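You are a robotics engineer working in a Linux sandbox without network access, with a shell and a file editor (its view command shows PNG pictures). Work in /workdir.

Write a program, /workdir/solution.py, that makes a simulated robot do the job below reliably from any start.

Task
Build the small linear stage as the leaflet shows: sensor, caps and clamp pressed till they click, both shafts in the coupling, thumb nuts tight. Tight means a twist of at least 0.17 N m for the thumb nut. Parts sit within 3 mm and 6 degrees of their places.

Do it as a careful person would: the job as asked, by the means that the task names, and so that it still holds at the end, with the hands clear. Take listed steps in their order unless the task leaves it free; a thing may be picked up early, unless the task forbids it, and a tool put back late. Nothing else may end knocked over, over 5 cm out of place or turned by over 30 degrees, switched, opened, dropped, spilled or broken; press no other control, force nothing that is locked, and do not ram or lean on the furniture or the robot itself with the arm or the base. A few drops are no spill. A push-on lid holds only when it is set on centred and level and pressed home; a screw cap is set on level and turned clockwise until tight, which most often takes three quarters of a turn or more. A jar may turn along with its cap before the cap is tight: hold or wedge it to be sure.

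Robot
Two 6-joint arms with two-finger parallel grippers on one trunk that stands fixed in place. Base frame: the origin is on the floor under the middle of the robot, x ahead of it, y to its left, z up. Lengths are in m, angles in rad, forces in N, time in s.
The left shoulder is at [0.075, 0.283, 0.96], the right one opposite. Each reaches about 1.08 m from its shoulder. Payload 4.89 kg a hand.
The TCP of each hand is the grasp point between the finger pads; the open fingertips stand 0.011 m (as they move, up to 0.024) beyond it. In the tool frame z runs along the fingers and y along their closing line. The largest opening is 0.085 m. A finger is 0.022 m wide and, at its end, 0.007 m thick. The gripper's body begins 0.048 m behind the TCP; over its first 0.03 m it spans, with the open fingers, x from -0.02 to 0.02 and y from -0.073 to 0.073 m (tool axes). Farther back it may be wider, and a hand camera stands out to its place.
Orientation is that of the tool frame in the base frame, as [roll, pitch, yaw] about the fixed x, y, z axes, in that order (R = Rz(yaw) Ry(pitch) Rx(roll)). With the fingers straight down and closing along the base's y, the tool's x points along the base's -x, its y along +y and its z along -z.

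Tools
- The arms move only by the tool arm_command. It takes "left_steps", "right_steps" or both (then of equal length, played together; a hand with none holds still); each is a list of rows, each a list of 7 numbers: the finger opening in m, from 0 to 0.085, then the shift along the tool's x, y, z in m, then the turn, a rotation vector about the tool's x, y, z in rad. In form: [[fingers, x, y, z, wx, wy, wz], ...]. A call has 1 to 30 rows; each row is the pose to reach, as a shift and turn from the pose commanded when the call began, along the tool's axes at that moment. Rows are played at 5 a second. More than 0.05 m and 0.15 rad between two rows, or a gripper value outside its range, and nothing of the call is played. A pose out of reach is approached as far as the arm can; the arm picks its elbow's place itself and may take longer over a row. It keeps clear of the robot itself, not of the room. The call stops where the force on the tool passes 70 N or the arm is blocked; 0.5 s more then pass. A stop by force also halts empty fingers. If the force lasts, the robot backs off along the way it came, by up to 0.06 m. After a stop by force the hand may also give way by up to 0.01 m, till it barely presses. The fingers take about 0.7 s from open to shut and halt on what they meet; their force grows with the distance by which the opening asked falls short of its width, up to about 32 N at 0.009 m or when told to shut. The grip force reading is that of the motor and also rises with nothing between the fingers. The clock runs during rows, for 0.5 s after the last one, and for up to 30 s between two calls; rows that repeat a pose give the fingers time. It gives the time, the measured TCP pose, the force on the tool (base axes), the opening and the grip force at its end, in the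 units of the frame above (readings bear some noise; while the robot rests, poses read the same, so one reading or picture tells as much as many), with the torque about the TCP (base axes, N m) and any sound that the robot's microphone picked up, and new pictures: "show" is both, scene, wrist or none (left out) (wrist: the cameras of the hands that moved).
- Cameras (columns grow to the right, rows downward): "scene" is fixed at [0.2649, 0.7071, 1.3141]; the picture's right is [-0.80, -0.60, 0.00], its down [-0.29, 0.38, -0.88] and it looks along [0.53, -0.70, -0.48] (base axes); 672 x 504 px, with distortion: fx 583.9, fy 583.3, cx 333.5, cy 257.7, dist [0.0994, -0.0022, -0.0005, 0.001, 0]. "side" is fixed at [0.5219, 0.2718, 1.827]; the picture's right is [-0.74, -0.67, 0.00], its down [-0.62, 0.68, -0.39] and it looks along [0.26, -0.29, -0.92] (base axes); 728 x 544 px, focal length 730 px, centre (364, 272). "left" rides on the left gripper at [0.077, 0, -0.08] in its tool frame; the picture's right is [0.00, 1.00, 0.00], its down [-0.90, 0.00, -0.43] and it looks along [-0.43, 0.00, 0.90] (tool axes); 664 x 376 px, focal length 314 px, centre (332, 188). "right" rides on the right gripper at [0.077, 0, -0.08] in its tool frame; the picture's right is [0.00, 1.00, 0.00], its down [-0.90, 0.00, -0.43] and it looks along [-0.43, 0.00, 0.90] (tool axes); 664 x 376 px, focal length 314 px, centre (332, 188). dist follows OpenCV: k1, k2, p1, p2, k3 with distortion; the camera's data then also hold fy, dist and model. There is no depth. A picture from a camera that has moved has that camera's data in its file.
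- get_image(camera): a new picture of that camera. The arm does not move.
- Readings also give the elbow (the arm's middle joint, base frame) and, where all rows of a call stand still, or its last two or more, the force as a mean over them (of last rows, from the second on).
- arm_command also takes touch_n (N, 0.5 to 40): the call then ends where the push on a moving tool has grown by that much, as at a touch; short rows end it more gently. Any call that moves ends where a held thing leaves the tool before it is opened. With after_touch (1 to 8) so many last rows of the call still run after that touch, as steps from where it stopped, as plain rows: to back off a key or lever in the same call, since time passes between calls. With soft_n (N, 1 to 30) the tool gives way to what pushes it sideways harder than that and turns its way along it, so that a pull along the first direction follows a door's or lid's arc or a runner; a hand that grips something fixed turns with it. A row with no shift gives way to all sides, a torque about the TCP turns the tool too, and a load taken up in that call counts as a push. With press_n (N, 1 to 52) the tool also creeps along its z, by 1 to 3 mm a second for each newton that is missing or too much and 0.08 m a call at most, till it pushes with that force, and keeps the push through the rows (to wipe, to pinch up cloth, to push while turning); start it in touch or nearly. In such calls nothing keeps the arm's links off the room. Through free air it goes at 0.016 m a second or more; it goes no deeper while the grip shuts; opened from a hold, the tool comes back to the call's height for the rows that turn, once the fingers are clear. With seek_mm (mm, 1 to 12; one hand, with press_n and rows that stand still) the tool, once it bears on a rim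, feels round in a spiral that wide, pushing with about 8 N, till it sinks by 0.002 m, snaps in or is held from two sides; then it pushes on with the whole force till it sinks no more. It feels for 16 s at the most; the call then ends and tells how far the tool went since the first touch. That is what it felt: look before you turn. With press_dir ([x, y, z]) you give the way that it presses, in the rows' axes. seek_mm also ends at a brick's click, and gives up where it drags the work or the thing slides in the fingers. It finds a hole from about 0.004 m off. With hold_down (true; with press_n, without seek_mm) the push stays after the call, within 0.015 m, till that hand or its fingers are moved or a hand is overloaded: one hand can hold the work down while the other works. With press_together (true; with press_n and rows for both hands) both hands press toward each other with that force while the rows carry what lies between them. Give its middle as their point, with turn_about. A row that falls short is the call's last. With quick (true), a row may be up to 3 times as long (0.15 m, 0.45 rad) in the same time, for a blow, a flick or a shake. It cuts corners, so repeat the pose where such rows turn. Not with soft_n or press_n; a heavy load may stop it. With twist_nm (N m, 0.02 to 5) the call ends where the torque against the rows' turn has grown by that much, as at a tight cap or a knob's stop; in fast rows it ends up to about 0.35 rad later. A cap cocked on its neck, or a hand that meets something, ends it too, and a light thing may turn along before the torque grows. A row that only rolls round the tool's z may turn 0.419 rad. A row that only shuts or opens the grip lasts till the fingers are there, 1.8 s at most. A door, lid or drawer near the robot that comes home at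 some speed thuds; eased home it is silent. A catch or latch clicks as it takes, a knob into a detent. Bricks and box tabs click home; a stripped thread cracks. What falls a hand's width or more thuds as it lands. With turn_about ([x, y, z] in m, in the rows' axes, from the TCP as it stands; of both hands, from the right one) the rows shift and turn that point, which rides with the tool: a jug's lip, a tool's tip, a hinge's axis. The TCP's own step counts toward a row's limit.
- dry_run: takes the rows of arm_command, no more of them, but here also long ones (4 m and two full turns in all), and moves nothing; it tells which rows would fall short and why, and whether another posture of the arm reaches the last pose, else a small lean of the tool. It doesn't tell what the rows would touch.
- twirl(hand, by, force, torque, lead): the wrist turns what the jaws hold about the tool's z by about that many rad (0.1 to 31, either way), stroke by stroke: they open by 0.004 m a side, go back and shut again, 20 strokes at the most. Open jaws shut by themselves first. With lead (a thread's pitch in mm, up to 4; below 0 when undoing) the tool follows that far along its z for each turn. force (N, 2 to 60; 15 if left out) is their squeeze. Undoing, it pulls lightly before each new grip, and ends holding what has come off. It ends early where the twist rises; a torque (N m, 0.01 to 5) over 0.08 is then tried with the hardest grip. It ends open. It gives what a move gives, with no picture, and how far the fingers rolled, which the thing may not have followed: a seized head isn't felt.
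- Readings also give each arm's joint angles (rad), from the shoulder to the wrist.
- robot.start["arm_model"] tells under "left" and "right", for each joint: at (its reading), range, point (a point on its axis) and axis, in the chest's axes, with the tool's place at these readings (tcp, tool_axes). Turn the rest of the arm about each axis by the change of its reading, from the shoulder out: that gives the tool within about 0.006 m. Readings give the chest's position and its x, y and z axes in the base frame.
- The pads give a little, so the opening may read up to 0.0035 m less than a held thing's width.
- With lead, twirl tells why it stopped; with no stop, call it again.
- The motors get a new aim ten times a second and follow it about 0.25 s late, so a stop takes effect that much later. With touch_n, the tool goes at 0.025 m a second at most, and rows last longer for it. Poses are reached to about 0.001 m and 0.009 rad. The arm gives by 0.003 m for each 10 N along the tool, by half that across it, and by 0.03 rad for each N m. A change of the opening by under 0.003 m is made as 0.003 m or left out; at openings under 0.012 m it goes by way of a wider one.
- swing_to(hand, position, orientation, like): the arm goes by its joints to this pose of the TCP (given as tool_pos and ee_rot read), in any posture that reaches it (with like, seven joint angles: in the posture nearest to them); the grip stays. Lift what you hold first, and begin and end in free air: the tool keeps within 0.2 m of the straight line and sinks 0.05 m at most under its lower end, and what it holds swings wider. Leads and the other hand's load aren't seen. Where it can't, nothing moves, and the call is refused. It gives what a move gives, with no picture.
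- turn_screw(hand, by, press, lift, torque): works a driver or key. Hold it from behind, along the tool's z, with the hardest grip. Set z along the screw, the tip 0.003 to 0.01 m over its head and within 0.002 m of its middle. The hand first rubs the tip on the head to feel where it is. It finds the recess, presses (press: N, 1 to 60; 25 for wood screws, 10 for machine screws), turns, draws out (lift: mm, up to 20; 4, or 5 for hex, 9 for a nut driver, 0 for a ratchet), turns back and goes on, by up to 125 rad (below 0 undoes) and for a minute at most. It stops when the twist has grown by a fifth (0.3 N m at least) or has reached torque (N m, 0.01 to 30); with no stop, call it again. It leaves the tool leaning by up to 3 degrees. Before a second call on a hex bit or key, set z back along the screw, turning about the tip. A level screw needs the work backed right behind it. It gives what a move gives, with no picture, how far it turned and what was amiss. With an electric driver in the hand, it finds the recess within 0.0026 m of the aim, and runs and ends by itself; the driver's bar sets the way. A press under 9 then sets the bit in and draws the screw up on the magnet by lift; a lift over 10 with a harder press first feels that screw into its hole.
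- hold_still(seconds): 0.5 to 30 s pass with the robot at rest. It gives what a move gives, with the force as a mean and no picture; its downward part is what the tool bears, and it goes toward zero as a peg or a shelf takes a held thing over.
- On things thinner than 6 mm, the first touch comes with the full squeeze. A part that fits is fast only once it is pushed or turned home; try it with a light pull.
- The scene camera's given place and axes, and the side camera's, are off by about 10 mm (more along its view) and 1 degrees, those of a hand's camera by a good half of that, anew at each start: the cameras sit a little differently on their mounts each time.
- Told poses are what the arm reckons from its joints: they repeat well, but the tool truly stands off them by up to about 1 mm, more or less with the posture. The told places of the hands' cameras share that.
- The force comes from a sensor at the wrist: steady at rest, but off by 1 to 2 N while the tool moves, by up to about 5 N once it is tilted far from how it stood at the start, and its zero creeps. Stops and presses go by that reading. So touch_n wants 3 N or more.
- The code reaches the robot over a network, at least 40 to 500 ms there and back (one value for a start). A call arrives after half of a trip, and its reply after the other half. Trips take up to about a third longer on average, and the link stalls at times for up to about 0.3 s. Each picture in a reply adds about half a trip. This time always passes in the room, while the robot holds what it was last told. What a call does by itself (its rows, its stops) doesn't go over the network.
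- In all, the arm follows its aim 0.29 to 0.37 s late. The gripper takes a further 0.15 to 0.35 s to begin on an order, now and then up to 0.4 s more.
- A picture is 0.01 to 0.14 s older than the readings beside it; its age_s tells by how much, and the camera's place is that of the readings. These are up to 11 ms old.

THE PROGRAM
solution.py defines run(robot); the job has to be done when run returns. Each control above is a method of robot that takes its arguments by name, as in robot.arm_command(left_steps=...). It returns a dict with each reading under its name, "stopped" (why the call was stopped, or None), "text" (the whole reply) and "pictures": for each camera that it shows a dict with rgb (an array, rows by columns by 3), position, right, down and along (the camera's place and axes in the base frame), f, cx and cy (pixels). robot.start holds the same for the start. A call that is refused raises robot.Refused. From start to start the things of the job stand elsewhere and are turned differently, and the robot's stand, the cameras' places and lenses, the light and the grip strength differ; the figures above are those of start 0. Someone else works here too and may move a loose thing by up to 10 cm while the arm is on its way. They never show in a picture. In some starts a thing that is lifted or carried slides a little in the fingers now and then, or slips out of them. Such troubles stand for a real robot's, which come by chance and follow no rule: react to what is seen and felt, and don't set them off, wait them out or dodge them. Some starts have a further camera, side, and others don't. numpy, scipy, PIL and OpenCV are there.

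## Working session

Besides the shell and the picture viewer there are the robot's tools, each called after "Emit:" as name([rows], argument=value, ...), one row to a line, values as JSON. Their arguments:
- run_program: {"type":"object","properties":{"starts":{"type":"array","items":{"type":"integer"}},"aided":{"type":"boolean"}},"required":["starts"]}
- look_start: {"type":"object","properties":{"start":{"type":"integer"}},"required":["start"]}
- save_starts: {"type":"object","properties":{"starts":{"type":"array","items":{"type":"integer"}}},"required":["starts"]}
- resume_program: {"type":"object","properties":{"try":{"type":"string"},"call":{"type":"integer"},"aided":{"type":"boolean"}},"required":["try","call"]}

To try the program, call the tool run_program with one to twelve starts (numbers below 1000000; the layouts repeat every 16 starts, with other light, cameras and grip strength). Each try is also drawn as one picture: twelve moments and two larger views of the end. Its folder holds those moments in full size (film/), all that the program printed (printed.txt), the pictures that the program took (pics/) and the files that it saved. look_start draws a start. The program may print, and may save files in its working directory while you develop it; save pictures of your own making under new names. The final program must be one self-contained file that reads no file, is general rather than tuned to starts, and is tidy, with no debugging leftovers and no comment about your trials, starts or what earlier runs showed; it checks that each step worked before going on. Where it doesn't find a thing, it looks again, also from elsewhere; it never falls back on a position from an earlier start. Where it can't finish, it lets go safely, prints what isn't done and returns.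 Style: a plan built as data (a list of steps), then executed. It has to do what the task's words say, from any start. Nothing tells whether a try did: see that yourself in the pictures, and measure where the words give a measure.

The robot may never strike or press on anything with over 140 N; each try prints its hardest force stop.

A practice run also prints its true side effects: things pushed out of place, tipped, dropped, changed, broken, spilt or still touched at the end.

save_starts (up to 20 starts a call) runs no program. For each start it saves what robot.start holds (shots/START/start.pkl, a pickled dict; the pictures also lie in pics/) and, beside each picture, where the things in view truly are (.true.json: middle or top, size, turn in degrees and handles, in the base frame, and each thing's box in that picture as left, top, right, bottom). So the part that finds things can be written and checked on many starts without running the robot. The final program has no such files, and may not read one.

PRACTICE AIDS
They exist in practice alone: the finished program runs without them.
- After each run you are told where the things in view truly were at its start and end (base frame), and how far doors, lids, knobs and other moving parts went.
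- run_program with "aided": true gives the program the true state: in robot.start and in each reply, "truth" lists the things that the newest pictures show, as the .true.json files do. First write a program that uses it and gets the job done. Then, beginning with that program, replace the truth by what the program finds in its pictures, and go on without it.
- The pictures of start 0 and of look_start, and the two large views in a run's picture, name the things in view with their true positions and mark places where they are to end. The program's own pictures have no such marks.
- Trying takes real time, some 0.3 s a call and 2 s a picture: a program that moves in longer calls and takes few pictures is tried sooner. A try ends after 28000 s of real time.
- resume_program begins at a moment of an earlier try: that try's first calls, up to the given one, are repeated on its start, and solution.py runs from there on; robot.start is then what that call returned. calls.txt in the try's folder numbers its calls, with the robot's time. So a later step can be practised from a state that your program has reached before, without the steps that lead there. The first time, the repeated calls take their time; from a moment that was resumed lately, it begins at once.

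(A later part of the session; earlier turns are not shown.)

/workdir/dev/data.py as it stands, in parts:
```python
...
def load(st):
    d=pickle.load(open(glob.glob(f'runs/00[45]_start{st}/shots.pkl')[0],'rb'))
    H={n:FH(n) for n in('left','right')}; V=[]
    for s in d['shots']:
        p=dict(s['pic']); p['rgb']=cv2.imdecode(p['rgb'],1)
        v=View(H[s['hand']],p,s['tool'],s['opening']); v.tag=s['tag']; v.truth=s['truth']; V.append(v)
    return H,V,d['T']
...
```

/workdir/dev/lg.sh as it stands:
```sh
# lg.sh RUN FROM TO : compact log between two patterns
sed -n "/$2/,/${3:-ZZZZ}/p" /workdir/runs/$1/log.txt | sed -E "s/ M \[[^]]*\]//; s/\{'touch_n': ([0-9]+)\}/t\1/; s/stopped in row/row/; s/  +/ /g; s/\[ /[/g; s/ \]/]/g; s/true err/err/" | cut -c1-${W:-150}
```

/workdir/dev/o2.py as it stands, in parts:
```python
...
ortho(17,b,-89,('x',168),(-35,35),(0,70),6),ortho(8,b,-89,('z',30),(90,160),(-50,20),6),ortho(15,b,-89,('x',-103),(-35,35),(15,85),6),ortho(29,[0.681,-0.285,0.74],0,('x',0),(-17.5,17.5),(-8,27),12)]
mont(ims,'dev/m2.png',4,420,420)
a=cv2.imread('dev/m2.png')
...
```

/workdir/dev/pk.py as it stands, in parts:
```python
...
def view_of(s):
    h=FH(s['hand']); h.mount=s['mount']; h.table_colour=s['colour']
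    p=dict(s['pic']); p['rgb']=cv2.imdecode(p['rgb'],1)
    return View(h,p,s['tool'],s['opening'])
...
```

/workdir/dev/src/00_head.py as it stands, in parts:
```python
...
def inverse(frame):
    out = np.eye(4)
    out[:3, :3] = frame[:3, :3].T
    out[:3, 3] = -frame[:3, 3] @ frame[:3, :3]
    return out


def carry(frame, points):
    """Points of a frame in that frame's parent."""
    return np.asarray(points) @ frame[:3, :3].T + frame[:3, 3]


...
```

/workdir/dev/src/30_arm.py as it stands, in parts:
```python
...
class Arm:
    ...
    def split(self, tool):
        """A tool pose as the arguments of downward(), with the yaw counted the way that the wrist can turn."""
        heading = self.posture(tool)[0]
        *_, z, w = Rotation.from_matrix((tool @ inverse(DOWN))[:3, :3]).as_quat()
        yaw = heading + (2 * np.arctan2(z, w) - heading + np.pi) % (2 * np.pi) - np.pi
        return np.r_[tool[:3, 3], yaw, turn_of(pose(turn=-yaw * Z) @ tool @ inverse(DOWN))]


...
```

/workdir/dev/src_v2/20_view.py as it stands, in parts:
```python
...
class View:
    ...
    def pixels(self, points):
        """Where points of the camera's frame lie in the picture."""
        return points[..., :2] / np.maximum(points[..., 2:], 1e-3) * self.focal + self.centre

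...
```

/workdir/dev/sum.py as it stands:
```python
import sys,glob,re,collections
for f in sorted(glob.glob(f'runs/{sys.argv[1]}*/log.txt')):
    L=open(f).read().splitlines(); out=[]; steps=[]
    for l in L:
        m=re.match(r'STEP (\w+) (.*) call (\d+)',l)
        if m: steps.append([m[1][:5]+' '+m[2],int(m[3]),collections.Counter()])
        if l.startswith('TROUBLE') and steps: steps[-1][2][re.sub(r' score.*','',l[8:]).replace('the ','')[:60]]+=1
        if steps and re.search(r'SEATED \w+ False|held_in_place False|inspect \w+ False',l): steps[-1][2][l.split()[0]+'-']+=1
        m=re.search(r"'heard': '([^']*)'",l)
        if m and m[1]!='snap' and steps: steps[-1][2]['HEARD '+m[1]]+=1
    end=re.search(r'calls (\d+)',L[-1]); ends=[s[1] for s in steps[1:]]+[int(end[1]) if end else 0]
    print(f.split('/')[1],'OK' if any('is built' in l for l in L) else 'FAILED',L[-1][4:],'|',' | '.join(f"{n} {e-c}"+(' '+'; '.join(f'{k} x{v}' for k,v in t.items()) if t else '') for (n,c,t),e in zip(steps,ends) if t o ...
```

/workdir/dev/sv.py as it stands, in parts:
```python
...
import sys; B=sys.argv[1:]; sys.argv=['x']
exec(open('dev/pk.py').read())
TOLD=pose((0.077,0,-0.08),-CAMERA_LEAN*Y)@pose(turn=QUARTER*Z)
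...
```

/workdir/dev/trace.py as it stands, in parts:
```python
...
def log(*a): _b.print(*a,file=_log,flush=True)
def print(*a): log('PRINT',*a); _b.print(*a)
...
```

```bash
cd /workdir && python3 dev/sum.py 015; grep -c INJECT runs/015*/log.txt | tr '\n' ' '; grep -c 'left the tool' runs/015*/log.txt | tr '\n' ' '
```

```text
015_start48 OK cpu 154 calls 421 pics 116 | set_o carriage 84 carriage slipped out of fingers x2 | set_o screw 58 screw is no longer where it was x1; screw slipped out of fingers x2 | click second cap 39 cap slipped out of fingers x1
015_start49 FAILED cpu 173 calls 626 pics 153 | click sensor 71 HEARD thud x1; sensor slipped out of fingers x2 | set_o plate 357 plate slipped out of fingers x3; plate does not go into its place x3
015_start50 FAILED cpu 113 calls 230 pics 63 | click first cap 38 cap slipped out of fingers x1 | slide coupling 87 coupling slipped out of fingers x2; fingers did not close on coupling as they should x4
015_start51 OK cpu 147 calls 378 pics 102 | set_o carriage 36 carriage slipped out of fingers x1 | slide coupling 32 HEARD thud x1; coupling slipped out of fingers x1 | slide motor 62 motor slipped out of fingers x1; inspect- x1 | click clamp 45 fingers did not close on clamp as they should x1
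015_start52 FAILED cpu 116 calls 224 pics 68 | click sensor 52 sensor slipped out of fingers x1 | slide coupling 65 HEARD thud x1; coupling slipped out of fingers x1; inspect- x1; no hand gets at coupling x5
015_start53 FAILED cpu 87 calls 192 pics 54 | click sensor 45 sensor slipped out of fingers x1 | click first cap 89 HEARD thud x1; cap slipped out of fingers x2; hand cannot bring first cap to its place as it holds it x1; there is no room to lay down cap x4
015_start54 OK cpu 104 calls 331 pics 88 | start second nut 54 nut slipped out of fingers x1; nut is stuck x1
015_start55 FAILED cpu 127 calls 295 pics 81 | click sensor 79 sensor slipped out of fingers x1 | set_o carriage 34 carriage slipped out of fingers x1 | click first cap 146 cap slipped out of fingers x3; cap is stuck x3
015_start56 OK cpu 110 calls 352 pics 91 | set_o carriage 42 carriage slipped out of fingers x1
015_start57 FAILED cpu 145 calls 354 pics 104 | set_o screw 57 screw slipped out of fingers x2 | slide motor 51 motor is no longer where it was x1; motor slipped out of fingers x1 | click clamp 50 | set_o plate 54 plate slipped out of fingers x1; no hand gets at plate x5
015_start58 OK cpu 102 calls 380 pics 105 | click sensor 37 HEARD thud x1; sensor slipped out of fingers x1 | click first cap 49 HEARD thud x1; cap slipped out of fingers x1 | slide motor 36 motor is no longer where it was x1
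015_start59 OK cpu 130 calls 377 pics 101 | set_o screw 37 screw slipped out of fingers x1 | slide coupling 51 coupling slipped out of fingers x2 | start second nut 52 nut slipped out of fingers x1
runs/015_start48/log.txt:5 runs/015_start49/log.txt:5 runs/015_start50/log.txt:3 runs/015_start51/log.txt:3 runs/015_start52/log.txt:2 runs/015_start53/log.txt:2 runs/015_start54/log.txt:1 runs/015_start55/log.txt:5 runs/015_start56/log.txt:1 runs/015_start57/log.txt:4 runs/015_start58/log.txt:2 runs/015_start59/log.txt:4 runs/015_start48/log.txt:0 runs/015_start49/log.txt:0 runs/015_start50/log.txt:0 runs/015_start51/log.txt:0 runs/015_start52/log.txt:0 runs/015_start53/log.txt:1 runs/015_start54/log.txt:0 runs/015_start55/log.txt:0 runs/015_start56/log.txt:0 runs/015_start57/log.txt:0 runs/015_start58/log.txt:0 runs/015_start59/log.txt:0 
```

```bash
cd /workdir && echo 49; W=160 sh dev/lg.sh 015_start49 'STEP set_on plate' | grep -v '^ bed\|inspect bed' | head -32; echo 50;  W=160 sh dev/lg.sh 015_start50 'STEP slide_on coupling' | grep -v '^ bed\|inspect bed'| head -40
```

```text
49
STEP set_on plate call 269 t 707.3 cpu 91
 inspect plate True [891.5 390.2 760.8][0. 0.1 107.3] pic 73 | err [0.5 0.2 -0.2] tilt 0 on bed [-330.4 139.6 21.]
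 grasp left w 0.058 cost 0.0 lean 0 roll -80 spare 93 stop False
 load pic 75 score 0.9 d [0.2 0. 0.1] [-0.1 -0.2 0.] w 0.0579 | err [0.5 -0.4 -0.3] tilt 0 on bed [52.8 -1.1 105.]
INJECT drop plate [54.1 -0.9 84.2][0.1 -0. -0.1]
TROUBLE the plate slipped out of the fingers score 0.75 pic 75 call 282
 spot plate True [886. 49.2 755.6][-12.3 12.8 -66.5] pics [77, 78, 79] | err [-0. 1.2 -0.4] tilt 17 on bed [4.3 69.4 16.]
 inspect plate True [886.1 48. 755.4][-12.3 12.8 -66.3] pic 80 | err [0.1 0. -0.6] tilt 17 on bed [4.3 69.4 16.]
 grasp left w 0.058 cost 0.09 lean 31 roll 125 spare 53 stop [708.6 20. 760.] 30
INJECT drop plate [-0.9 -86.3 107.][2.6 2.1 99.7]
TROUBLE the plate slipped out of the fingers score 0.6 pic 81 call 303
 spot plate False [732.7 23.6 745.][2.8 -0.1 20.2] pics [82] | err [-15.3 -1.4 -12.] tilt 14 on bed [0.6 -70.4 17.]
 spot plate True [748.4 24.5 757.8][-0.7 -13.5 34.4] pics [83, 84, 85] | err [0.4 -0.5 0.8] tilt 14 on bed [0.6 -70.4 17.]
 inspect plate True [748.4 24.5 757.8][-0.7 -13.5 34.4] pic 85 | err [0.4 -0.5 0.8] tilt 14 on bed [0.6 -70.4 17.]
 grasp left w 0.058 cost 0.0 lean 13 roll 57 spare 174 stop False
INJECT drop plate [31.7 -31.9 110.2][7.2 0.8 -130.1]
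TROUBLE the plate slipped out of the fingers score 0.92 pic 86 call 319
 spot plate True [678. -1.5 745.][0. 0. 23.2] pics [87] | err [5. 1.5 -0.] tilt 180 on bed [13.8 -149.4 5.]
 inspect plate True [672.6 -2.6 744.9][-0. 0. 23.4] pic 88 | err [-0.4 0.4 -0.1] tilt 180 on bed [13.8 -149.4 5.]
 grasp left w 0.058 cost 0.0 lean 0 roll 48 spare 183 stop False
 load pic 90 score 0.91 d [-0.2 0. 0.] [-0.1 -0.4 0.] w 0.0579 | err [0.3 0. 0.3] tilt 179 on bed [54.1 0.7 105.]
 load pic 91 score 0.87 d [-0.2 0. 0.] [-0.1 -0.4 0.] w 0.0579 | err [0.1 0.1 0.2] tilt 180 on bed [53.9 -0.3 84.]
 # 337 l t4 F [-0.2, 0.0, 1.2] w 0.0579 row 7 touch 
 at [53.6 0.3 78.6][-0.1 0.3 -0.2]
 # 338 l t8 F [-0.4, 0.0, 2.0] w 0.0579 row 5 touch 
 at [53.6 0.4 78.6][-0.1 0.3 -0.2]
 # 339 l t12 F [-0.3, -0.2, 1.7] w 0.0579 row 7 touch 
 at [53.7 0.5 78.6][-0.1 0.3 -0.2]
 load pic 92 score 0.88 d [-0.2 0. 0.] [-0.1 -0.4 0.] w 0.0579 | err [0.2 0.1 0.3] tilt 180 on bed [53.9 -0.3 83.]
 # 343 l t4 F [-0.6, 0.1, 1.0] w 0.0579 row 7 touch 
 at [55. -0.1 78.4][-0. -0.1 -0.2]
 # 344 l t8 F [-0.4, -0.3, 0.9] w 0.0579 row 5 touch 
50
STEP slide_on coupling call 143 t 339.9 cpu 61
 inspect coupling True [854.3 285. 756.5][-0. 0. 100.6] pic 42 | err [0.3 0. -0.5] tilt 90 on bed [-298.1 30.4 17.]
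 grasp left w 0.021 cost 0.0 lean 0 roll -79 spare 120 stop False
INJECT drop coupling [-84.2 -0.8 109.3][-179.9 -0.3 0.3]
TROUBLE the coupling slipped out of the fingers score 0.67 pic 43 call 154
 spot coupling True [829.9 69.8 776.5][67.9 68.6 72.6] pics [45, 46, 47] | err [-0.1 -0.2 0.5] tilt 91 on bed [-84.1 -1.1 36.]
 inspect coupling True [829.9 69.8 776.5][67.9 68.6 72.6] pic 47 | err [-0.1 -0.2 0.5] tilt 91 on bed [-84.1 -1.1 36.]
 grasp left w 0.021 cost 0.0 lean 2 roll -72 spare 83 stop False
INJECT drop coupling [-83.9 -0.2 110.1][-179.9 -0.3 0.2]
TROUBLE the coupling slipped out of the fingers score 0.74 pic 48 call 172
 spot coupling True [831.3 80.5 776.4][-3.5 -6.5 92.9] pics [50, 51, 52] | err [0.3 0.5 0.4] tilt 91 on bed [-94. 0.3 36.]
 inspect coupling True [831.3 80.5 776.4][-3.5 -6.5 92.9] pic 52 | err [0.3 0.5 0.4] tilt 91 on bed [-94. 0.3 36.]
 grasp left w 0.03 cost 0.09 lean 9 roll 17 spare 39 stop [700. 240. 771.4] 0
 # 186 l t6 F [0.8, -0.1, 1.3] w 0.0418 row 12 touch 
 # 187 l t6 F [0.2, -0.2, 0.9] w 0.0418 row 3 touch 
TROUBLE the fingers did not close on the coupling as they should score 0.88 pic 53 call 189
 inspect coupling True [831.4 80.5 776.5][-3.5 -6.5 93.5] pic 55 | err [0.4 0.5 0.5] tilt 91 on bed [-94. 0.3 36.]
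 grasp left w 0.03 cost 0.09 lean 9 roll 18 spare 39 stop [700. 240. 771.4] 0
 # 199 l t6 F [0.3, -0.5, 1.3] w 0.0421 row 12 touch 
 # 200 l t6 F [0.8, -0.4, 1.9] w 0.0421 row 3 touch 
TROUBLE the fingers did not close on the coupling as they should score 0.86 pic 56 call 202
 inspect coupling True [831.2 80.8 776.7][-3.6 -6.4 92.7] pic 58 | err [0.2 0.8 0.7] tilt 91 on bed [-94. 0.3 36.]
 grasp left w 0.03 cost 0.09 lean 7 roll 18 spare 104 stop [700. 240. 771.4] 0
 # 212 l t6 F [-0.2, 0.7, 1.7] w 0.0425 row 12 touch 
 # 213 l t6 F [-0.5, 0.1, 1.1] w 0.0425 row 3 touch 
TROUBLE the fingers did not close on the coupling as they should score 0.87 pic 59 call 215
 inspect coupling True [831.2 80.5 776.8][-3.6 -6.4 92.3] pic 61 | err [0.2 0.5 0.8] tilt 91 on bed [-94. 0.3 36.]
 grasp left w 0.03 cost 0.09 lean 7 roll 18 spare 104 stop [700. 240. 771.4] 0
 # 225 l t6 F [-1.0, 0.0, 1.9] w 0.0421 row 12 touch 
 # 226 l t6 F [-0.7, 0.3, 1.9] w 0.0421 row 3 touch 
TROUBLE the fingers did not close on the coupling as they should score 0.88 pic 62 call 228
PRINT Stopped: the fingers did not close on the coupling as they should. Not done: coupling (slide_on), motor (slide_on), coupling (true_up), motor (true_up), c
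END cpu 113 calls 230 pics 63
```

```bash
cd /workdir && echo 53; W=160 sh dev/lg.sh 015_start53 'STEP click_in first cap' | grep -v '^ bed\|inspect bed' | head -50; echo 55;  W=160 sh dev/lg.sh 015_start55 'STEP click_in first cap' | grep -v '^ bed\|inspect bed'| head -50
```

```text
53
STEP click_in first cap call 103 t 233.2 cpu 61
 inspect cap True [948. -152.1 748.4][-0.1 0. 176.2] pic 31 | err [-1. -0.1 0.4] tilt 0 on bed [-194. -111.3 8.]
 grasp right w 0.042 cost 0.0 lean 15 roll -13 spare 60 stop [695. -102.9 769.2] 15
 # 113 r {} F [-0.4, -0.8, 0.9] w 0.0152 row 19 (right hand): the held thing left the tool; the commanded pose is now the measured one {'heard': 'thud'}
TROUBLE the cap slipped out of the fingers score 0.93 pic 32 call 113
 spot cap True [698.2 -93.7 746.8][0. -0.1 27.7] pics [34, 35, 36] | err [0.2 0.3 -1.2] tilt 0 on bed [-127.3 137.5 8.]
 inspect cap True [698.2 -93.7 746.8][0. -0.1 27.7] pic 36 | err [0.2 0.3 -1.2] tilt 0 on bed [-127.3 137.5 8.]
 grasp left w 0.016 cost 0.0 lean 0 roll -33 spare 107 stop False
INJECT drop cap [-36.3 0.4 107.2][-0. -180. -0.4]
TROUBLE the cap slipped out of the fingers score 0.87 pic 37 call 132
 spot cap True [808.5 -43.7 770.7][171.9 -22.2 35.3] pics [39, 40, 41] | err [0.5 -0.7 0.7] tilt 157 on bed [-80.1 25.8 30.]
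 inspect cap True [808. -43.9 770.8][171.9 -22.1 35.3] pic 42 | err [-0. -0.9 0.8] tilt 157 on bed [-80.1 25.8 30.]
 grasp right w 0.016 cost 0.18 lean 23 roll 56 spare 160 stop False
 load pic 44 score 0.83 d [-0.3 0.1 0.] [0. 0.3 -0.1] w 0.0159 | err [-0.8 0.2 0.1] tilt 180 on bed [-37. -0.7 108.]
 load pic 45 score 0.82 d [-0.2 0.1 -0.] [0. 0.2 -0.1] w 0.0159 | err [-1. 0.2 0.4] tilt 179 on bed [-37. -0.7 71.]
 # 155 r t4 F [-0.3, 0.1, 2.1] w 0.0159 row 11 touch 
 at [-36.8 -0.1 58.8][0.1 -180. 0.1]
 # 156 r t26 F [-0.6, -0.5, 3.4] w 0.0159 row 12 touch 
 at [-36.8 -0.2 58.7][0.2 -180. 0.]
 # 157 r t38 F [-0.9, -0.3, 2.3] w 0.0159 row 18 touch 
 at [-37. -0.4 57.3][0.2 -179.9 0.9]
 # 158 r t4 F [-0.5, 0.3, 0.1] w 0.0159 None 
 at [-36.8 -0.3 63.5][-0.2 179.8 -0.1]
 load pic 46 score 0.84 d [-0.6 -0. -0.5] [-0. 0.1 -0.1] w 0.0159 | err [-0.5 0.3 -0.1] tilt 179 on bed [-37. -0.7 72.]
 # 162 r t4 F [-1.2, -0.3, 1.1] w 0.0159 row 7 touch 
 at [-36.9 -0.9 65.9][-0.2 179.9 -0.3]
 # 163 r t8 F [0.2, 0.1, 2.3] w 0.0159 row 10 touch 
 at [-37.3 -0.6 57.8][-0.2 179.9 -0.3]
 # 164 r t26 F [-2.6, 0.6, 4.0] w 0.0159 row 12 touch 
 at [-37.2 -0.8 57.6][-0.2 179.9 -0.8]
 # 165 r t38 F [-3.2, -1.8, 2.4] w 0.0159 row 18 touch 
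 at [-36.6 -1.9 54.6][0. -179.8 0.4]
 # 166 r t4 F [-0.1, -0.6, 0.2] w 0.0159 row 13 touch 
 at [-36.6 -1.4 58.6][-0. 180. 0.2]
 # 167 r t5 F [-0.7, -0.2, 0.3] w 0.0159 None 
 at [-35.3 -1.7 65.9][-0. 180. 0.2]
 load pic 47 score 0.8 d [0.9 0. -4.9] [-0.1 1.2 -0.2] w 0.0159 | err [-0.4 0.2 0.6] tilt 179 on bed [-36. 0.3 75.]
 load pic 48 score 0.82 d [1. 0.1 -5.] [-0.3 1.3 -0.3] w 0.0159 | err [-0.9 0.1 0.3] tilt 180 on bed [-36. 0.3 71.]
 # 173 r t4 F [-0.1, 0.0, 2.4] w 0.0159 row 11 touch 
 at [-36.8 0.6 59.4][0.3 179.9 -0.3]
 # 174 r t26 F [0.9, -0.5, 4.1] w 0.0159 row 12 touch 
 at [-36.7 0.2 59.][0.3 179.9 -0.3]
 # 175 r t38 F [-1.4, -1.3, 5.1] w 0.0159 row 17 touch 
 at [-36.8 -0.2 58.4][-0.2 -180. 0.6]
 # 176 r t4 F [0.6, 0.5, 0.2] w 0.0159 None 
 at [-36.7 0.2 63.9][0.3 179.9 -0.2]
 load pic 49 score 0.83 d [0.9 0.1 -5.6] [-0.3 2.4 -0.4] w 0.0159 | err [-0.3 0.6 0.] tilt 179 on bed [-37. 0.3 71.]
 load pic 50 score 0.65 d [1.2 0.3 -6.] [-0.4 2.5 -0.3] w 0.0159 | err [0.7 -0.5 0.6] tilt 180 on bed [-36. 0.3 70.]
TROUBLE the hand cannot bring the first cap to its place as it holds it score 0.68 pic 50 call 180
TROUBLE there is no room to lay down the cap score 0.02 pic 51 call 183
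55
STEP click_in first cap call 149 t 359.0 cpu 74
 inspect cap True [866.5 -692.1 747.8][-0. -0. 68.7] pic 44 | err [-0.5 -0.1 -0.2] tilt 0 on bed [525.5 26.8 8.]
 grasp right w 0.016 cost 0.0 lean 0 roll 6 spare 75 stop False
INJECT drop cap [207.3 8.5 108.][15.5 179.2 0.7]
TROUBLE the cap slipped out of the fingers score 0.91 pic 45 call 159
 spot cap True [857.2 -429. 748.1][-0. -0. 83.1] pics [46] | err [9.2 -15. -15.9] tilt 0 on bed [247.3 12.7 24.]
 spot cap True [848.3 -413.6 763.8][75.3 65.6 -74.4] pics [47, 48, 49] | err [0.3 0.4 -0.2] tilt 0 on bed [247.3 12.7 24.]
 inspect cap True [848.3 -413.6 763.8][75.3 65.6 -74.4] pic 49 | err [0.3 0.4 -0.2] tilt 0 on bed [247.3 12.7 24.]
 grasp right w 0.042 cost 0.0 lean 45 roll 112 spare 142 stop [707.8 -333.5 763.5] 45
 load pic 51 score 0.55 d [-0. -0.1 0.] [-0. 0.6 0.] w 0.042 | err [-0.2 -0.2 -0.2] tilt 90 on bed [150.7 -133.7 37.]
 # 179 r t4 F [-1.8, -0.2, 1.6] w 0.042 row 10 touch 
 at [149.4 -135.6 7.6][-174.3 -44.4 -0.3]
 spot cap True [699.7 -320.4 748.][-90.8 52.3 90.8] pics [52, 53, 54] | err [-0.3 -0.4 -0.] tilt 90 on bed [150.7 -133.7 8.]
 inspect cap True [699.7 -320.4 748.][-90.8 52.3 90.8] pic 54 | err [-0.3 -0.4 -0.] tilt 90 on bed [150.7 -133.7 8.]
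 grasp right w 0.042 cost 0.0 lean 60 roll -24 spare 130 stop [690.4 -325.5 767.] 30
 load pic 56 score 0.78 d [0.2 -0.1 -0.] [0. -0. -0.1] w 0.042 | err [-0.5 -0.5 0.7] tilt 0 on bed [150.7 -133.7 37.]
 # 198 r t4 F [0.2, 1.1, 3.5] w 0.042 row 10 touch 
 at [148.9 -135.2 7.6][0.2 -0.4 118.4]
 inspect cap True [700.3 -319.8 747.9][0. -0. 29.9] pic 57 | err [0.3 0.2 -0.1] tilt 0 on bed [150.7 -133.7 8.]
 grasp right w 0.016 cost 0.0 lean 0 roll -57 spare 281 stop False
INJECT drop cap [-36.9 -0.2 106.8][179.8 0.1 -0.]
TROUBLE the cap slipped out of the fingers score 0.9 pic 58 call 210
 spot cap True [734.8 -184.7 748.5][-67.7 70.2 67.8] pics [60, 61, 62] | err [-0.2 0.3 0.5] tilt 90 on bed [16.3 -96.3 8.]
 inspect cap True [734.6 -185.1 748.6][-67.6 70.3 67.7] pic 63 | err [-0.4 -0.1 0.6] tilt 90 on bed [16.3 -96.3 8.]
 grasp right w 0.042 cost 0.0 lean 60 roll -73 spare 259 stop [690.4 -114.5 767.] 30
 load pic 65 score 0.83 d [0. -0.1 0.2] [0.1 0.2 -0.2] w 0.042 | err [-0.6 -0.2 0.3] tilt 0 on bed [-49.3 -129.2 37.]
 # 231 r t4 F [0.2, 0.1, 2.9] w 0.042 row 10 touch 
 at [-51. -129.5 8.1][0. -0. 58.5]
 inspect cap True [701. -120.5 748.][0. -0. -30.1] pic 66 | err [0. -0.5 -0.] tilt 0 on bed [-49.3 -129.2 8.]
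 grasp right w 0.016 cost 0.0 lean 0 roll 46 spare 220 stop False
 load pic 68 score 0.86 d [-0.2 -0. -0.4] [-0. 0.1 0.1] w 0.0159 | err [-0.5 -0.4 0.4] tilt 0 on bed [-37. 0.6 108.]
INJECT drop cap [-36.8 0.4 71.4][-179.8 -0.1 -0.2]
 # 245 r {} F [-0.3, -0.7, 0.9] w 0.0 None {'heard': 'snap'}
TROUBLE the cap slipped out of the fingers score 0.76 pic 68 call 245
 spot cap True [830.3 -130.4 798.7][-125.6 -128.6 -0.8] pics [70, 71, 72] | err [0.3 -0.4 -0.3] tilt 0 on bed [-37. -0.4 59.]
 inspect cap True [830.5 -130.4 798.8][-125.6 -128.6 -0.8] pic 73 | err [0.5 -0.4 -0.2] tilt 0 on bed [-37. -0.4 59.]
 grasp right w 0.016 cost 0.0 lean 1 roll -10 spare 100 stop False
 # 261 r t7 F [-3.3, -1.0, 1.5] w 0.0159 row 3 touch 
 at [-37.2 -1. 58.7][0.7 -0.6 180.]
 # 262 r t7 F [-2.2, -0.5, 0.9] w 0.0159 row 3 touch 
 at [-37.2 -1. 58.7][0.7 -0.8 180.]
 # 263 r t10 F [-1.1, -0.3, 1.1] w 0.0159 None 
 at [-37.2 -1. 58.7][0.7 -0.8 180.]
TROUBLE the cap is stuck score 0.9 pic 74 call 265
 inspect cap True [830. -130.5 798.9][-0. -0.6 91.4] pic 76 | err [-0. -0.5 -0.1] tilt 0 on bed [-37. 0.3 59.]
 grasp right w 0.016 cost 0.0 lean 1 roll -10 spare 101 stop False
 # 275 r t7 F [-2.2, -0.5, 1.2] w 0.0159 row 3 touch 
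 at [-37.5 -0.7 58.8][-179.6 -0. 0.4]
 # 276 r t7 F [-2.0, -0.6, 1.3] w 0.0159 row 3 touch 
 at [-37.4 -0.5 58.8][-179.5 -0. 0.4]
```

```bash
cd /workdir && export OMP_NUM_THREADS=1 && cat > dev/crop.py <<'EOF'
# crop.py RUN:PIC:thing[:halfsize] ... -> dev/m2.png
import sys; A=sys.argv[1:]; sys.argv=['x']
exec(open('dev/pk.py').read())
shots=lru_cache(shots); ims=[]
for a in A:
    r,i,n,*h=a.split(':'); s=shots(r.replace('_','_start'))[int(i)]; v=view_of(s); p,seat=s['things'][n.replace('+',' ')]
    if p is None: p=s['things']['bed'][0]@seat
    c=v.pixels(carry(inverse(v.camera),p[:3,3])); h=int(h[0]) if h else 70
    im=cv2.getRectSubPix(np.uint8(np.clip(255*(v.image/255)**.7,0,255)),(2*h,2*h),tuple(map(float,c)))
    im=cv2.resize(im[...,::-1],(400,400),interpolation=cv2.INTER_CUBIC); cv2.putText(im,a,(5,18),0,.55,(0,255,255),1); ims.append(im)
while len(ims)%4: ims.append(0*ims[0])
cv2.imwrite('dev/m2.png',np.vstack([np.hstack(ims[i:i+4]) for i in range(0,len(ims),4)]))
EOF
python3 dev/crop.py 015_53:32:first+cap 015_53:43:first+cap 015_53:44:first+cap:90 015_55:68:first+cap:90 015_49:74:plate:130 015_49:89:plate:130 015_50:43:coupling 015_50:53:coupling 015_50:45:coupling:40 015_50:46:coupling:40 015_50:47:coupling:40 015_50:48:coupling; python3 - <<'EOF'
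import json
j=json.load(open('/workdir/shots/0/pics/'+[f for f in __import__('os').listdir('/workdir/shots/0/pics') if 'scene.true' in f][0]))
for t in (j if isinstance(j,list) else j['things']):
    if t['name'] in('shaft coupling','bearing cap'): print(t)
EOF
```

```text
{'name': 'shaft coupling', 'centre': [0.97, 0.284, 0.757], 'size': [0.021, 0.021, 0.03], 'yaw': -145.0, 'tilt': 90, 'foot_top_z': [0.746, 0.767], 'box': [121, 331, 144, 353]}
{'name': 'bearing cap', 'centre': [0.773, -0.226, 0.748], 'size': [0.016, 0.042, 0.016], 'yaw': 75.0, 'tilt': 0, 'foot_top_z': [0.74, 0.756], 'box': [398, 257, 418, 273]}
{'name': 'bearing cap', 'centre': [1.015, -0.392, 0.748], 'size': [0.016, 0.042, 0.016], 'yaw': 55.0, 'tilt': 0, 'foot_top_z': [0.74, 0.756], 'box': [352, 203, 364, 216]}
```

View /workdir/dev/m2.png

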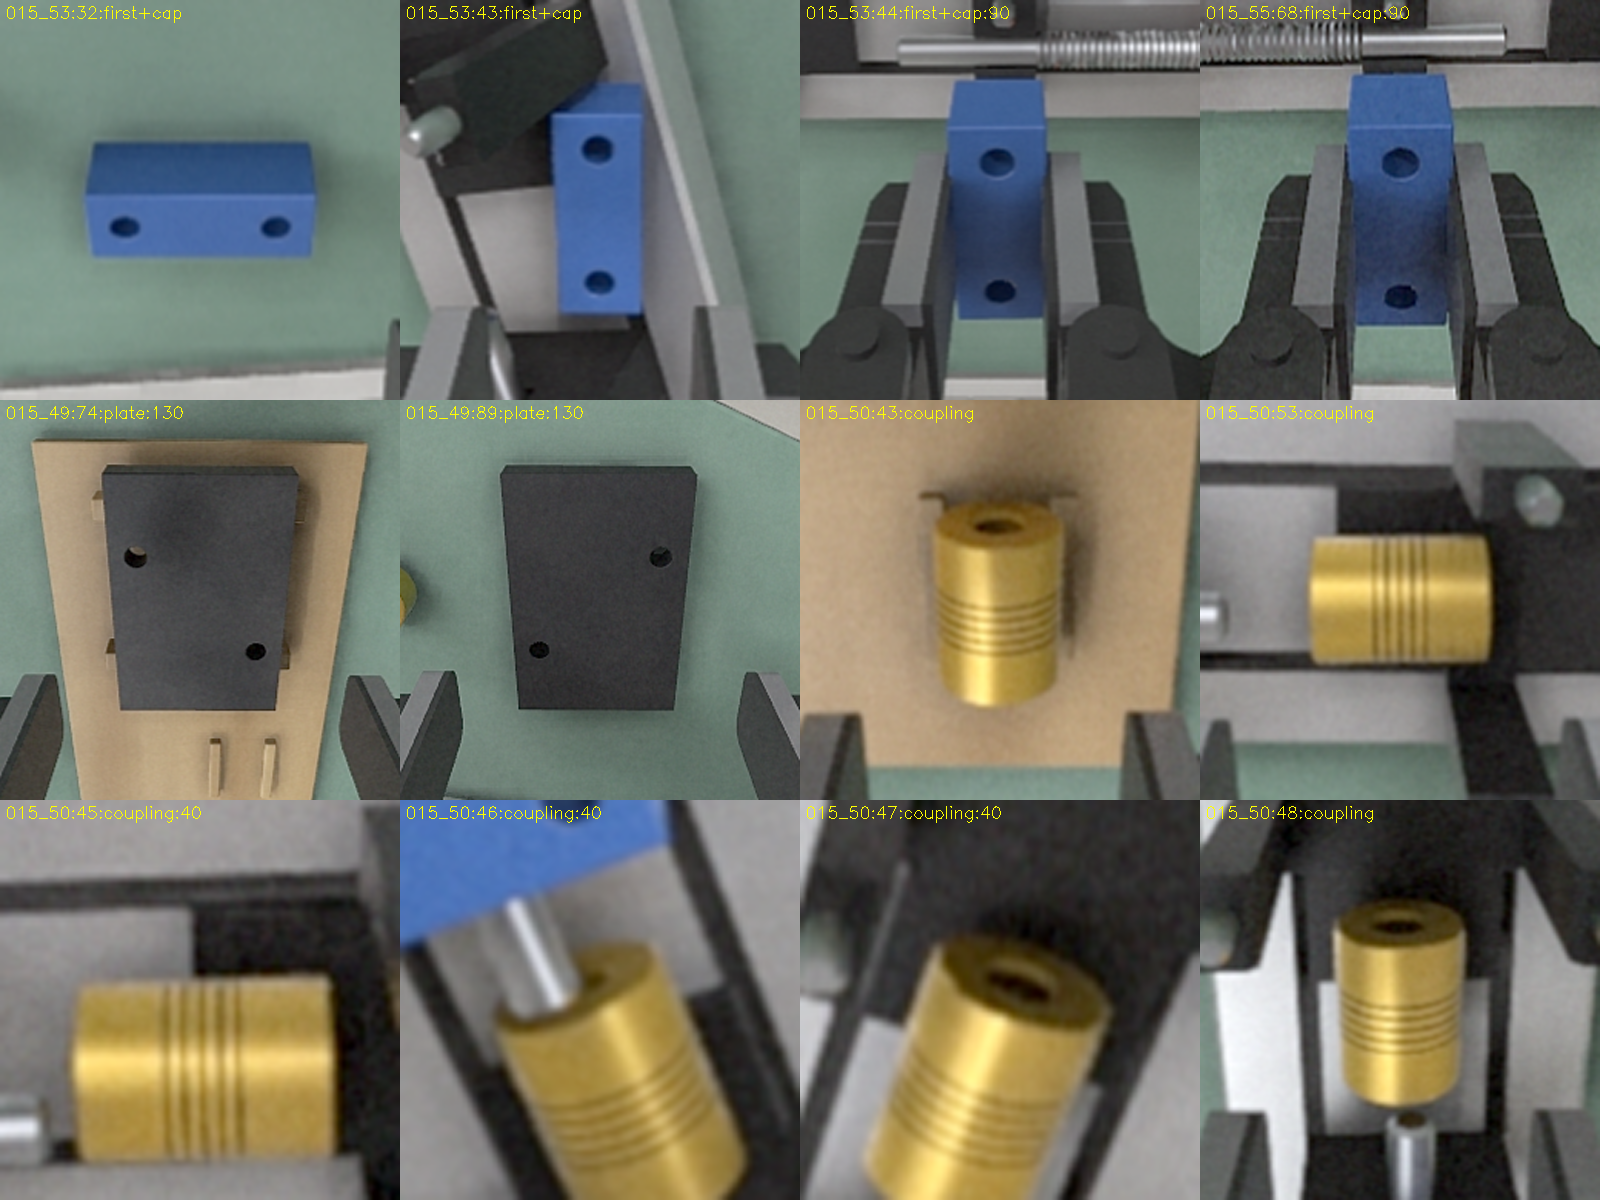

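```bash
cd /workdir && grep -c "'touch_n': 38" runs/01[45]*/log.txt | grep -v ':0'; grep -h "snap" runs/01[45]*/log.txt | grep -o "touch_n': [0-9]*" | sort | uniq -c; echo 51; W=150 sh dev/lg.sh 015_start51 'STEP click_in clamp' 'load pic' | grep -v '^ bed\|inspect bed' | head -12; echo 54;  W=150 sh dev/lg.sh 015_start54 'STEP start_thread second' 'STEP tighten' | grep -v '^ bed\|inspect bed'| head -40; echo 57;  W=150 sh dev/lg.sh 015_start57 'STEP click_in clamp' 'STEP true' | grep -v '^ bed\|inspect bed\|^ at\|load pic'| head -30; echo 51;  W=150 sh dev/lg.sh 015_start51 'STEP slide_on motor' 'load pic' | grep -v '^ bed\|^ at'| head -30
```

```text
runs/015_start53/log.txt:3
      1 touch_n': 12
      2 touch_n': 16
     77 touch_n': 26
51
STEP click_in clamp call 235 t 567.1 cpu 120
 inspect clamp True [917.8 -98.1 748.7][-0.1 0. 144.5] pic 70 | err [-0.2 -0.1 0.7] tilt 0 on bed [113.7 99. 8.]
 grasp right w 0.016 cost 0.0 lean 15 roll 44 spare 65 stop [685.1 0. 766.2] 15
 load pic 72 score 0.87 d [0.2 -0.1 0.3] [0. -0.1 0.1] w 0.016 | err [-0.8 -0.2 0.] tilt 0 on bed [11.8 -126.2 38.]
54
STEP start_thread second nut call 262 t 689.3 cpu 81
 inspect nut True [746.7 -433.3 750.4][0. -0. 3.4] pic 71 | err [-0.3 -0.3 1.4] tilt 0 on bed [376.1 -112.7 9.]
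 grasp right w 0.022 cost 0.0 lean 0 roll 1 spare 241 stop False
INJECT drop nut [71.8 19.3 108.1][-0.1 0. 90.3]
TROUBLE the nut slipped out of the fingers score 0.88 pic 72 call 272
 spot nut True [841.7 -114.7 823.1][2.5 -1. -114.5] pics [74, 75, 76] | err [0.7 0.3 0.1] tilt 0 on bed [71.9 19.4 83.]
 inspect nut True [841.5 -114.6 823.2][2.5 -1.2 -119.9] pic 77 | err [0.5 0.4 0.2] tilt 0 on bed [71.9 19.4 83.]
 grasp right w 0.022 cost 0.0 lean 2 roll 3 spare 88 stop False
 # 288 r t7 F [0.2, -0.2, -1.8] w 0.0216 row 4 touch 
 at [71.7 20. 82.8][1.9 -2. 98.3]
 # 289 r t7 F [-0.6, 0.1, -2.8] w 0.0216 row 3 touch 
 at [71.7 20.1 82.9][1.9 -1.9 98.3]
 # 290 r t10 F [-1.4, -1.3, -0.9] w 0.0216 None 
 at [71.4 20.5 82.7][1.8 -1.8 98.3]
TROUBLE the nut is stuck score 0.77 pic 78 call 292
 inspect nut True [841.6 -114.6 823.2][0. -2.3 13.3] pic 81 | err [-0.4 0.4 0.2] tilt 0 on bed [72. 20.4 83.]
 grasp right w 0.022 cost 0.0 lean 2 roll 1 spare 89 stop False
 # 304 r t7 F [-0.6, 0.9, -0.8] w 0.0216 row 3 touch 
 at [71.4 20.5 85.][1.7 -1.8 96.5]
 load pic 83 score 0.76 d [-0.1 -0.1 -0.] [-0. -0. -0.] w 0.0216 | err [0. -0.1 1.1] tilt 1 on bed [70.9 19.5 107.]
 load pic 84 score 0.69 d [-0.1 -0.1 -0.] [-0. -0.1 -0.] w 0.0216 | err [-0.3 0.2 0.7] tilt 1 on bed [72. 20.4 88.]
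 # 311 r t4 F [0.6, 0.5, 0.0] w 0.0216 row 7 touch 
 at [72.2 20.2 82.7][0.1 -0.2 90.1]
 # 312 r {'twist_nm': 0.1} F [0.0, 0.4, 0.7] w 0.0216 None 
 # 313 r t4 F [-0.2, 0.3, -2.1] w 0.0216 row 6 touch 
 at [72.2 20.2 82.][-0.1 0.1 -59.4]
 # 314 r t5 F [0.0, 0.1, -3.7] w 0.0216 row 7 touch 
 at [71.7 20.1 82.4][-0.1 0. -59.4]
STEP tighten second nut call 316 t 807.7 cpu 101
57
STEP click_in clamp call 247 t 654.8 cpu 107
 inspect clamp True [919. 49.2 748.7][0. -0. 85.3] pic 75 | err [1. -0.8 0.7] tilt 0 on bed [-229.7 40. 8.]
 grasp left w 0.016 cost 0.0 lean 15 roll 11 spare 52 stop False
 # 262 l t4 F [0.5, -2.2, 1.3] w 0.0158 row 7 touch 
 # 263 l t8 F [0.6, -2.0, 1.2] w 0.0158 row 6 touch 
 # 264 l t12 F [0.2, -2.7, 1.4] w 0.0158 row 7 touch 
 # 268 l t4 F [0.5, -1.9, 1.2] w 0.0158 row 6 touch 
 # 269 l t8 F [0.7, -2.1, 1.6] w 0.0158 row 6 touch 
 # 270 l t12 F [0.5, -2.2, 1.6] w 0.0158 row 7 touch 
 # 274 l t4 F [0.6, -1.7, 1.3] w 0.0158 row 6 touch 
 # 275 l t8 F [0.7, -1.6, 1.4] w 0.0158 row 6 touch 
 # 276 l t12 F [1.0, -2.1, 1.6] w 0.0158 row 7 touch 
 # 280 l t4 F [0.2, -1.8, 1.9] w 0.0158 row 6 touch 
 # 281 l t8 F [0.2, -2.1, 2.1] w 0.0158 row 6 touch 
 # 282 l t12 F [0.2, -2.0, 1.6] w 0.0158 row 7 touch 
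 # 286 l t4 F [-0.1, -1.6, 1.7] w 0.0158 row 6 touch 
 # 287 l t8 F [0.3, -1.6, 1.2] w 0.0158 row 6 touch 
 # 288 l t12 F [0.2, -1.7, 1.4] w 0.0158 row 7 touch 
 # 294 l t4 F [0.3, -2.4, 2.1] w 0.0158 row 11 touch 
 # 295 l t26 F [-2.3, -0.8, 3.0] w 0.0158 row 15 touch {'heard': 'snap'}
STEP true_up carriage call 297 t 753.5 cpu 115
51
STEP slide_on motor call 159 t 387.4 cpu 89
 inspect motor True [728.9 298.7 760.9][-0. -0. -153.6] pic 47 | err [-0.2 0.2 -0.1] tilt 0 on bed [-286. -82.8 21.]
 grasp left w 0.042 cost 0.0 lean 0 roll 25 spare 231 stop False
 load pic 49 score 0.9 d [-0.1 0.1 -0.3] [0.1 -0. 0.1] w 0.042 | err [-0.2 -0.1 0.1] tilt 1 on bed [-135. 0.2 122.]
```

```bash
cd /workdir && echo 57;  W=150 sh dev/lg.sh 015_start57 'STEP click_in clamp' 'STEP true' | grep -v 'inspect bed\|^ #'| awk '!/^ at/ || ++n%3==1' | head -40; echo 51; W=150 sh dev/lg.sh 015_start51 'STEP click_in clamp' 'STEP true' | grep -v '^ bed\|inspect bed' | sed -n 5,16p;  W=150 sh dev/lg.sh 015_start51 'INJECT drop motor' 'load pic'; python3 dev/pk.py 015_start 57:78 57:80 
```

```text
57
STEP click_in clamp call 247 t 654.8 cpu 107
 inspect clamp True [919. 49.2 748.7][0. -0. 85.3] pic 75 | err [1. -0.8 0.7] tilt 0 on bed [-229.7 40. 8.]
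 grasp left w 0.016 cost 0.0 lean 15 roll 11 spare 52 stop False
 load pic 77 score 0.89 d [0.2 -0. 0.1] [-0. -0.1 0.1] w 0.0158 | err [-0.5 -0.5 0.5] tilt 0 on bed [-112. 0. 107.]
 bed True 0.7 d [0.8 0.1 -0.3][0. -0.5 -0.4] | err [-0.9 0.2 1.9] tilt 0
 load pic 78 score 0.89 d [0.2 -0. 0.1] [-0. -0.1 0.1] w 0.0158 | err [-0. -0.2 0.3] tilt 0 on bed [-112. 1. 89.]
 bed True 0.7 d [-0.1 0.2 0.1][0.1 -0.2 -0.1] | err [-0.7 0.3 2.] tilt 0
 at [-111.3 0.1 84.1][-0.1 0. 0.2]
 load pic 79 score 0.87 d [0.1 0. 0.1] [-0. 0.1 0.1] w 0.0158 | err [-0.2 -0. -0.] tilt 1 on bed [-113. 1. 89.]
 bed True 0.7 d [0.1 -0.3 -0.3][0.1 0. -0.] | err [-1. 0.2 1.8] tilt 0
 at [-111.6 1.4 84.4][-0. -0.2 0.2]
 load pic 80 score 0.87 d [0.1 0. 0.1] [-0. 0.1 0.] w 0.0158 | err [0.3 -0.4 0.3] tilt 1 on bed [-113. 1. 88.]
 bed True 0.7 d [-0.1 0.5 0.1][0.1 0. 0.1] | err [-0.6 0.2 1.9] tilt 0
 at [-111.4 -0.9 84.3][-0. -0.2 0.1]
 load pic 81 score 0.88 d [0. 0. 0.1] [-0. 0.3 0.] w 0.0158 | err [-0.3 0.2 0.5] tilt 1 on bed [-113. 0. 88.]
 bed True 0.7 d [-0.2 0. -0.1][0.2 -0. 0.] | err [-0.5 0.5 1.8] tilt 0
 at [-111.8 -0.3 84.4][-0.1 0.2 0.1]
 load pic 82 score 0.89 d [0. 0. 0.1] [-0. 0.3 0.1] w 0.0158 | err [-0.5 0. 0.7] tilt 0 on bed [-114. 1. 88.]
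 bed True 0.7 d [0.2 -0.2 0.2][-0. 0. -0.1] | err [-0.7 0.2 2.] tilt 0
 at [-112.8 0.3 84.2][-0.1 0.2 0.2]
 load pic 83 score 0.89 d [0. 0. 0.1] [-0. 0.3 0.] w 0.0158 | err [-0.5 -0.1 0.6] tilt 0 on bed [-114. 1. 88.]
 bed True 0.7 d [-0.1 0. -0.][-0. 0. -0.] | err [-0.7 0.3 2.] tilt 0
 load pic 84 score 0.89 d [0. 0. 0.] [-0. 0.3 0.] w 0.0158 | err [-0.4 -0.4 0.4] tilt 1 on bed [-113. 1. 88.]
 bed True 0.7 d [-0.1 0.1 -0.1][0. 0. -0.] | err [-0.6 0.4 1.9] tilt 0
 at [-110.1 0.1 76.7][0.2 0.1 -0.2]
STEP true_up carriage call 297 t 753.5 cpu 115
51
 # 248 r t4 F [-0.5, -0.3, 1.6] w 0.016 row 10 touch 
 at [11.1 -126.8 5.8][0.1 0.5 -1.2]
 inspect clamp True [690.3 -0.2 748.1][0. -0. -89.9] pic 73 | err [0.3 -0.2 0.1] tilt 0 on bed [11.8 -127.2 8.]
 grasp left w 0.016 cost 0.0 lean 0 roll 24 spare 170 stop False
TROUBLE the fingers did not close on the clamp as they should score 0.9 pic 74 call 260
 spot clamp True [698.1 52. 748.1][-0. -0. 84.9] pics [75] | err [-0.9 -0. 0.1] tilt 0 on bed [-40.1 -117.3 8.]
 inspect clamp True [698.5 51.9 748.3][-0. 0. 84.7] pic 76 | err [-0.5 -0.1 0.3] tilt 0 on bed [-40.1 -117.3 8.]
 grasp left w 0.016 cost 0.0 lean 0 roll 14 spare 191 stop False
 load pic 78 score 0.87 d [0.4 -0.1 -0.1] [-0. -0.1 -0.2] w 0.016 | err [-0.3 -0.4 -0.1] tilt 0 on bed [-111. -1.1 108.]
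 load pic 79 score 0.86 d [0.4 -0.1 -0.1] [-0. -0.1 -0.2] w 0.016 | err [-0.5 -0.1 -0.] tilt 1 on bed [-111. -0.1 89.]
 # 276 l t4 F [-0.2, -0.1, 0.3] w 0.016 row 6 touch 
 at [-110.9 0.8 83.5][-0.1 0.1 0.1]
INJECT drop motor [-134.9 0.1 102.3][-0. -0.1 0.2]
TROUBLE the motor slipped out of the fingers score 0.77 pic 49 call 171
 spot motor False [814.3 149. 761.][-0.3 -0.5 -88.7] pics [50] | err [-0.7 1. -25.] tilt 0 on bed [-134. 0.3 46.]
 inspect bed True [816.7 13.5 740.4][-0. -0.1 -89.] pic 50 | err [-0.3 -0.5 0.4] tilt 0
 spot motor False [814.3 149. 761.][-0.3 -0.5 -88.7] pics [51, 52, 53] | err [-0.7 1. -25.] tilt 0 on bed [-134. 0.3 46.]
 inspect motor False [814.3 149. 761.][-0.3 -0.5 -88.7] pic 53 | err [-0.7 1. -25.] tilt 0 on bed [-134. 0.3 46.]
 spot motor True [814.9 147.7 785.5][-0.6 -0.4 -90.] pics [54, 55, 56, 57] | err [-0.1 -0.3 -0.5] tilt 0 on bed [-134. 0.3 46.]
 inspect motor True [814.5 147.3 785.8][-0.7 -0.3 -89.5] pic 58 | err [-0.5 -0.7 -0.2] tilt 0 on bed [-134. 0.3 46.]
 grasp left w 0.042 cost 0.0 lean 1 roll -81 spare 128 stop False
 load pic 60 score 0.88 d [0.1 -0.1 -0.2] [-0.2 -0.2 0.3] w 0.042 | err [0.4 -1. -0.] tilt 1 on bed [-136. -0.8 121.]
```

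View /workdir/dev/m1.png

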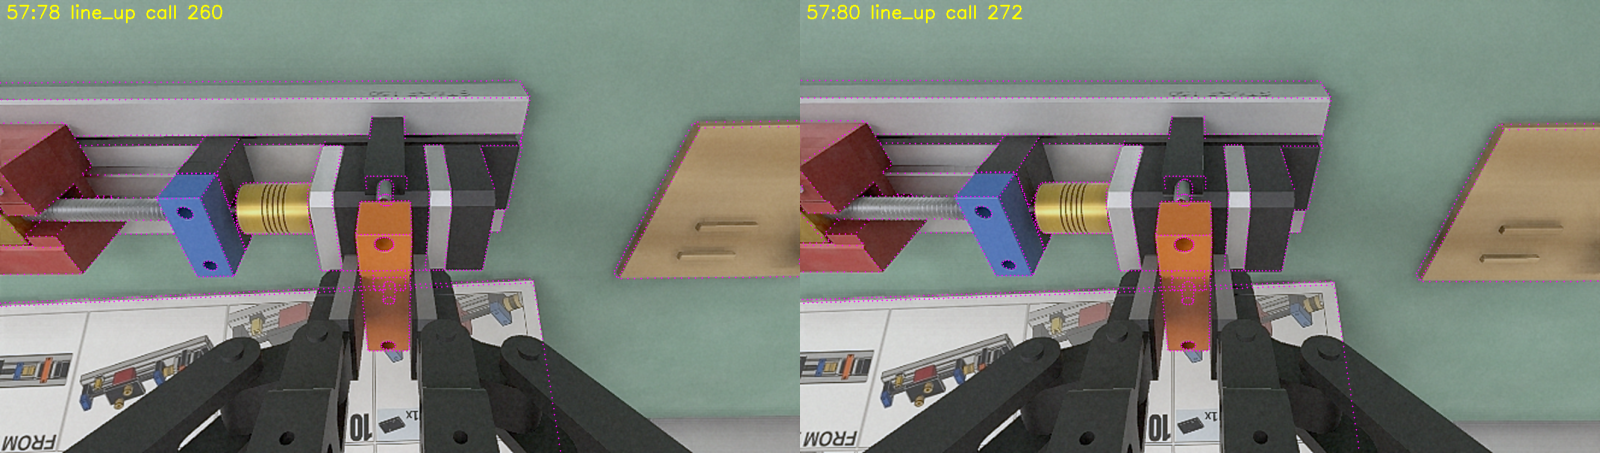

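```bash
cd /workdir && cat > dev/att.py <<'EOF'
import sys,glob,re,collections
C=collections.defaultdict(list)
for f in sorted(sum([glob.glob(f'runs/{a}*/log.txt') for a in sys.argv[1:]],[])):
    for s in open(f).read().split('STEP ')[1:]:
        h=s.split(' call')[0]
        if 'TROUBLE' in s or h.startswith('tighten'): continue
        n=len(re.findall(r"'touch_n': 4\} .*\n",s))
        if h.startswith('start_thread'): n-=s.count('twist_nm')
        if h.startswith('slide_on'): n=len(re.findall(r"'touch_n': 3\}",s))
        if h.startswith('true_up'): n=len(re.findall(r"'touch_n': 5\}",s))
        C[h.replace('first ','').replace('second ','')].append(n)
for k,v in C.items(): print(k,sorted(collections.Counter(v).items()))
EOF
python3 dev/att.py 014 015
```

```text
click_in sensor [(1, 10), (2, 2), (3, 4), (4, 1), (10, 1)]
set_on carriage [(1, 19)]
set_on screw [(1, 17), (2, 2)]
click_in cap [(1, 23), (2, 12), (3, 2)]
slide_on coupling [(1, 15), (2, 1)]
slide_on motor [(1, 12)]
true_up coupling [(0, 16), (1, 16)]
true_up motor [(0, 17)]
click_in clamp [(1, 10), (2, 3), (4, 2), (6, 1)]
true_up carriage [(0, 13), (1, 4)]
true_up plate [(0, 26), (1, 4)]
set_on plate [(1, 3), (2, 10)]
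start_thread nut [(1, 22), (2, 4)]
```

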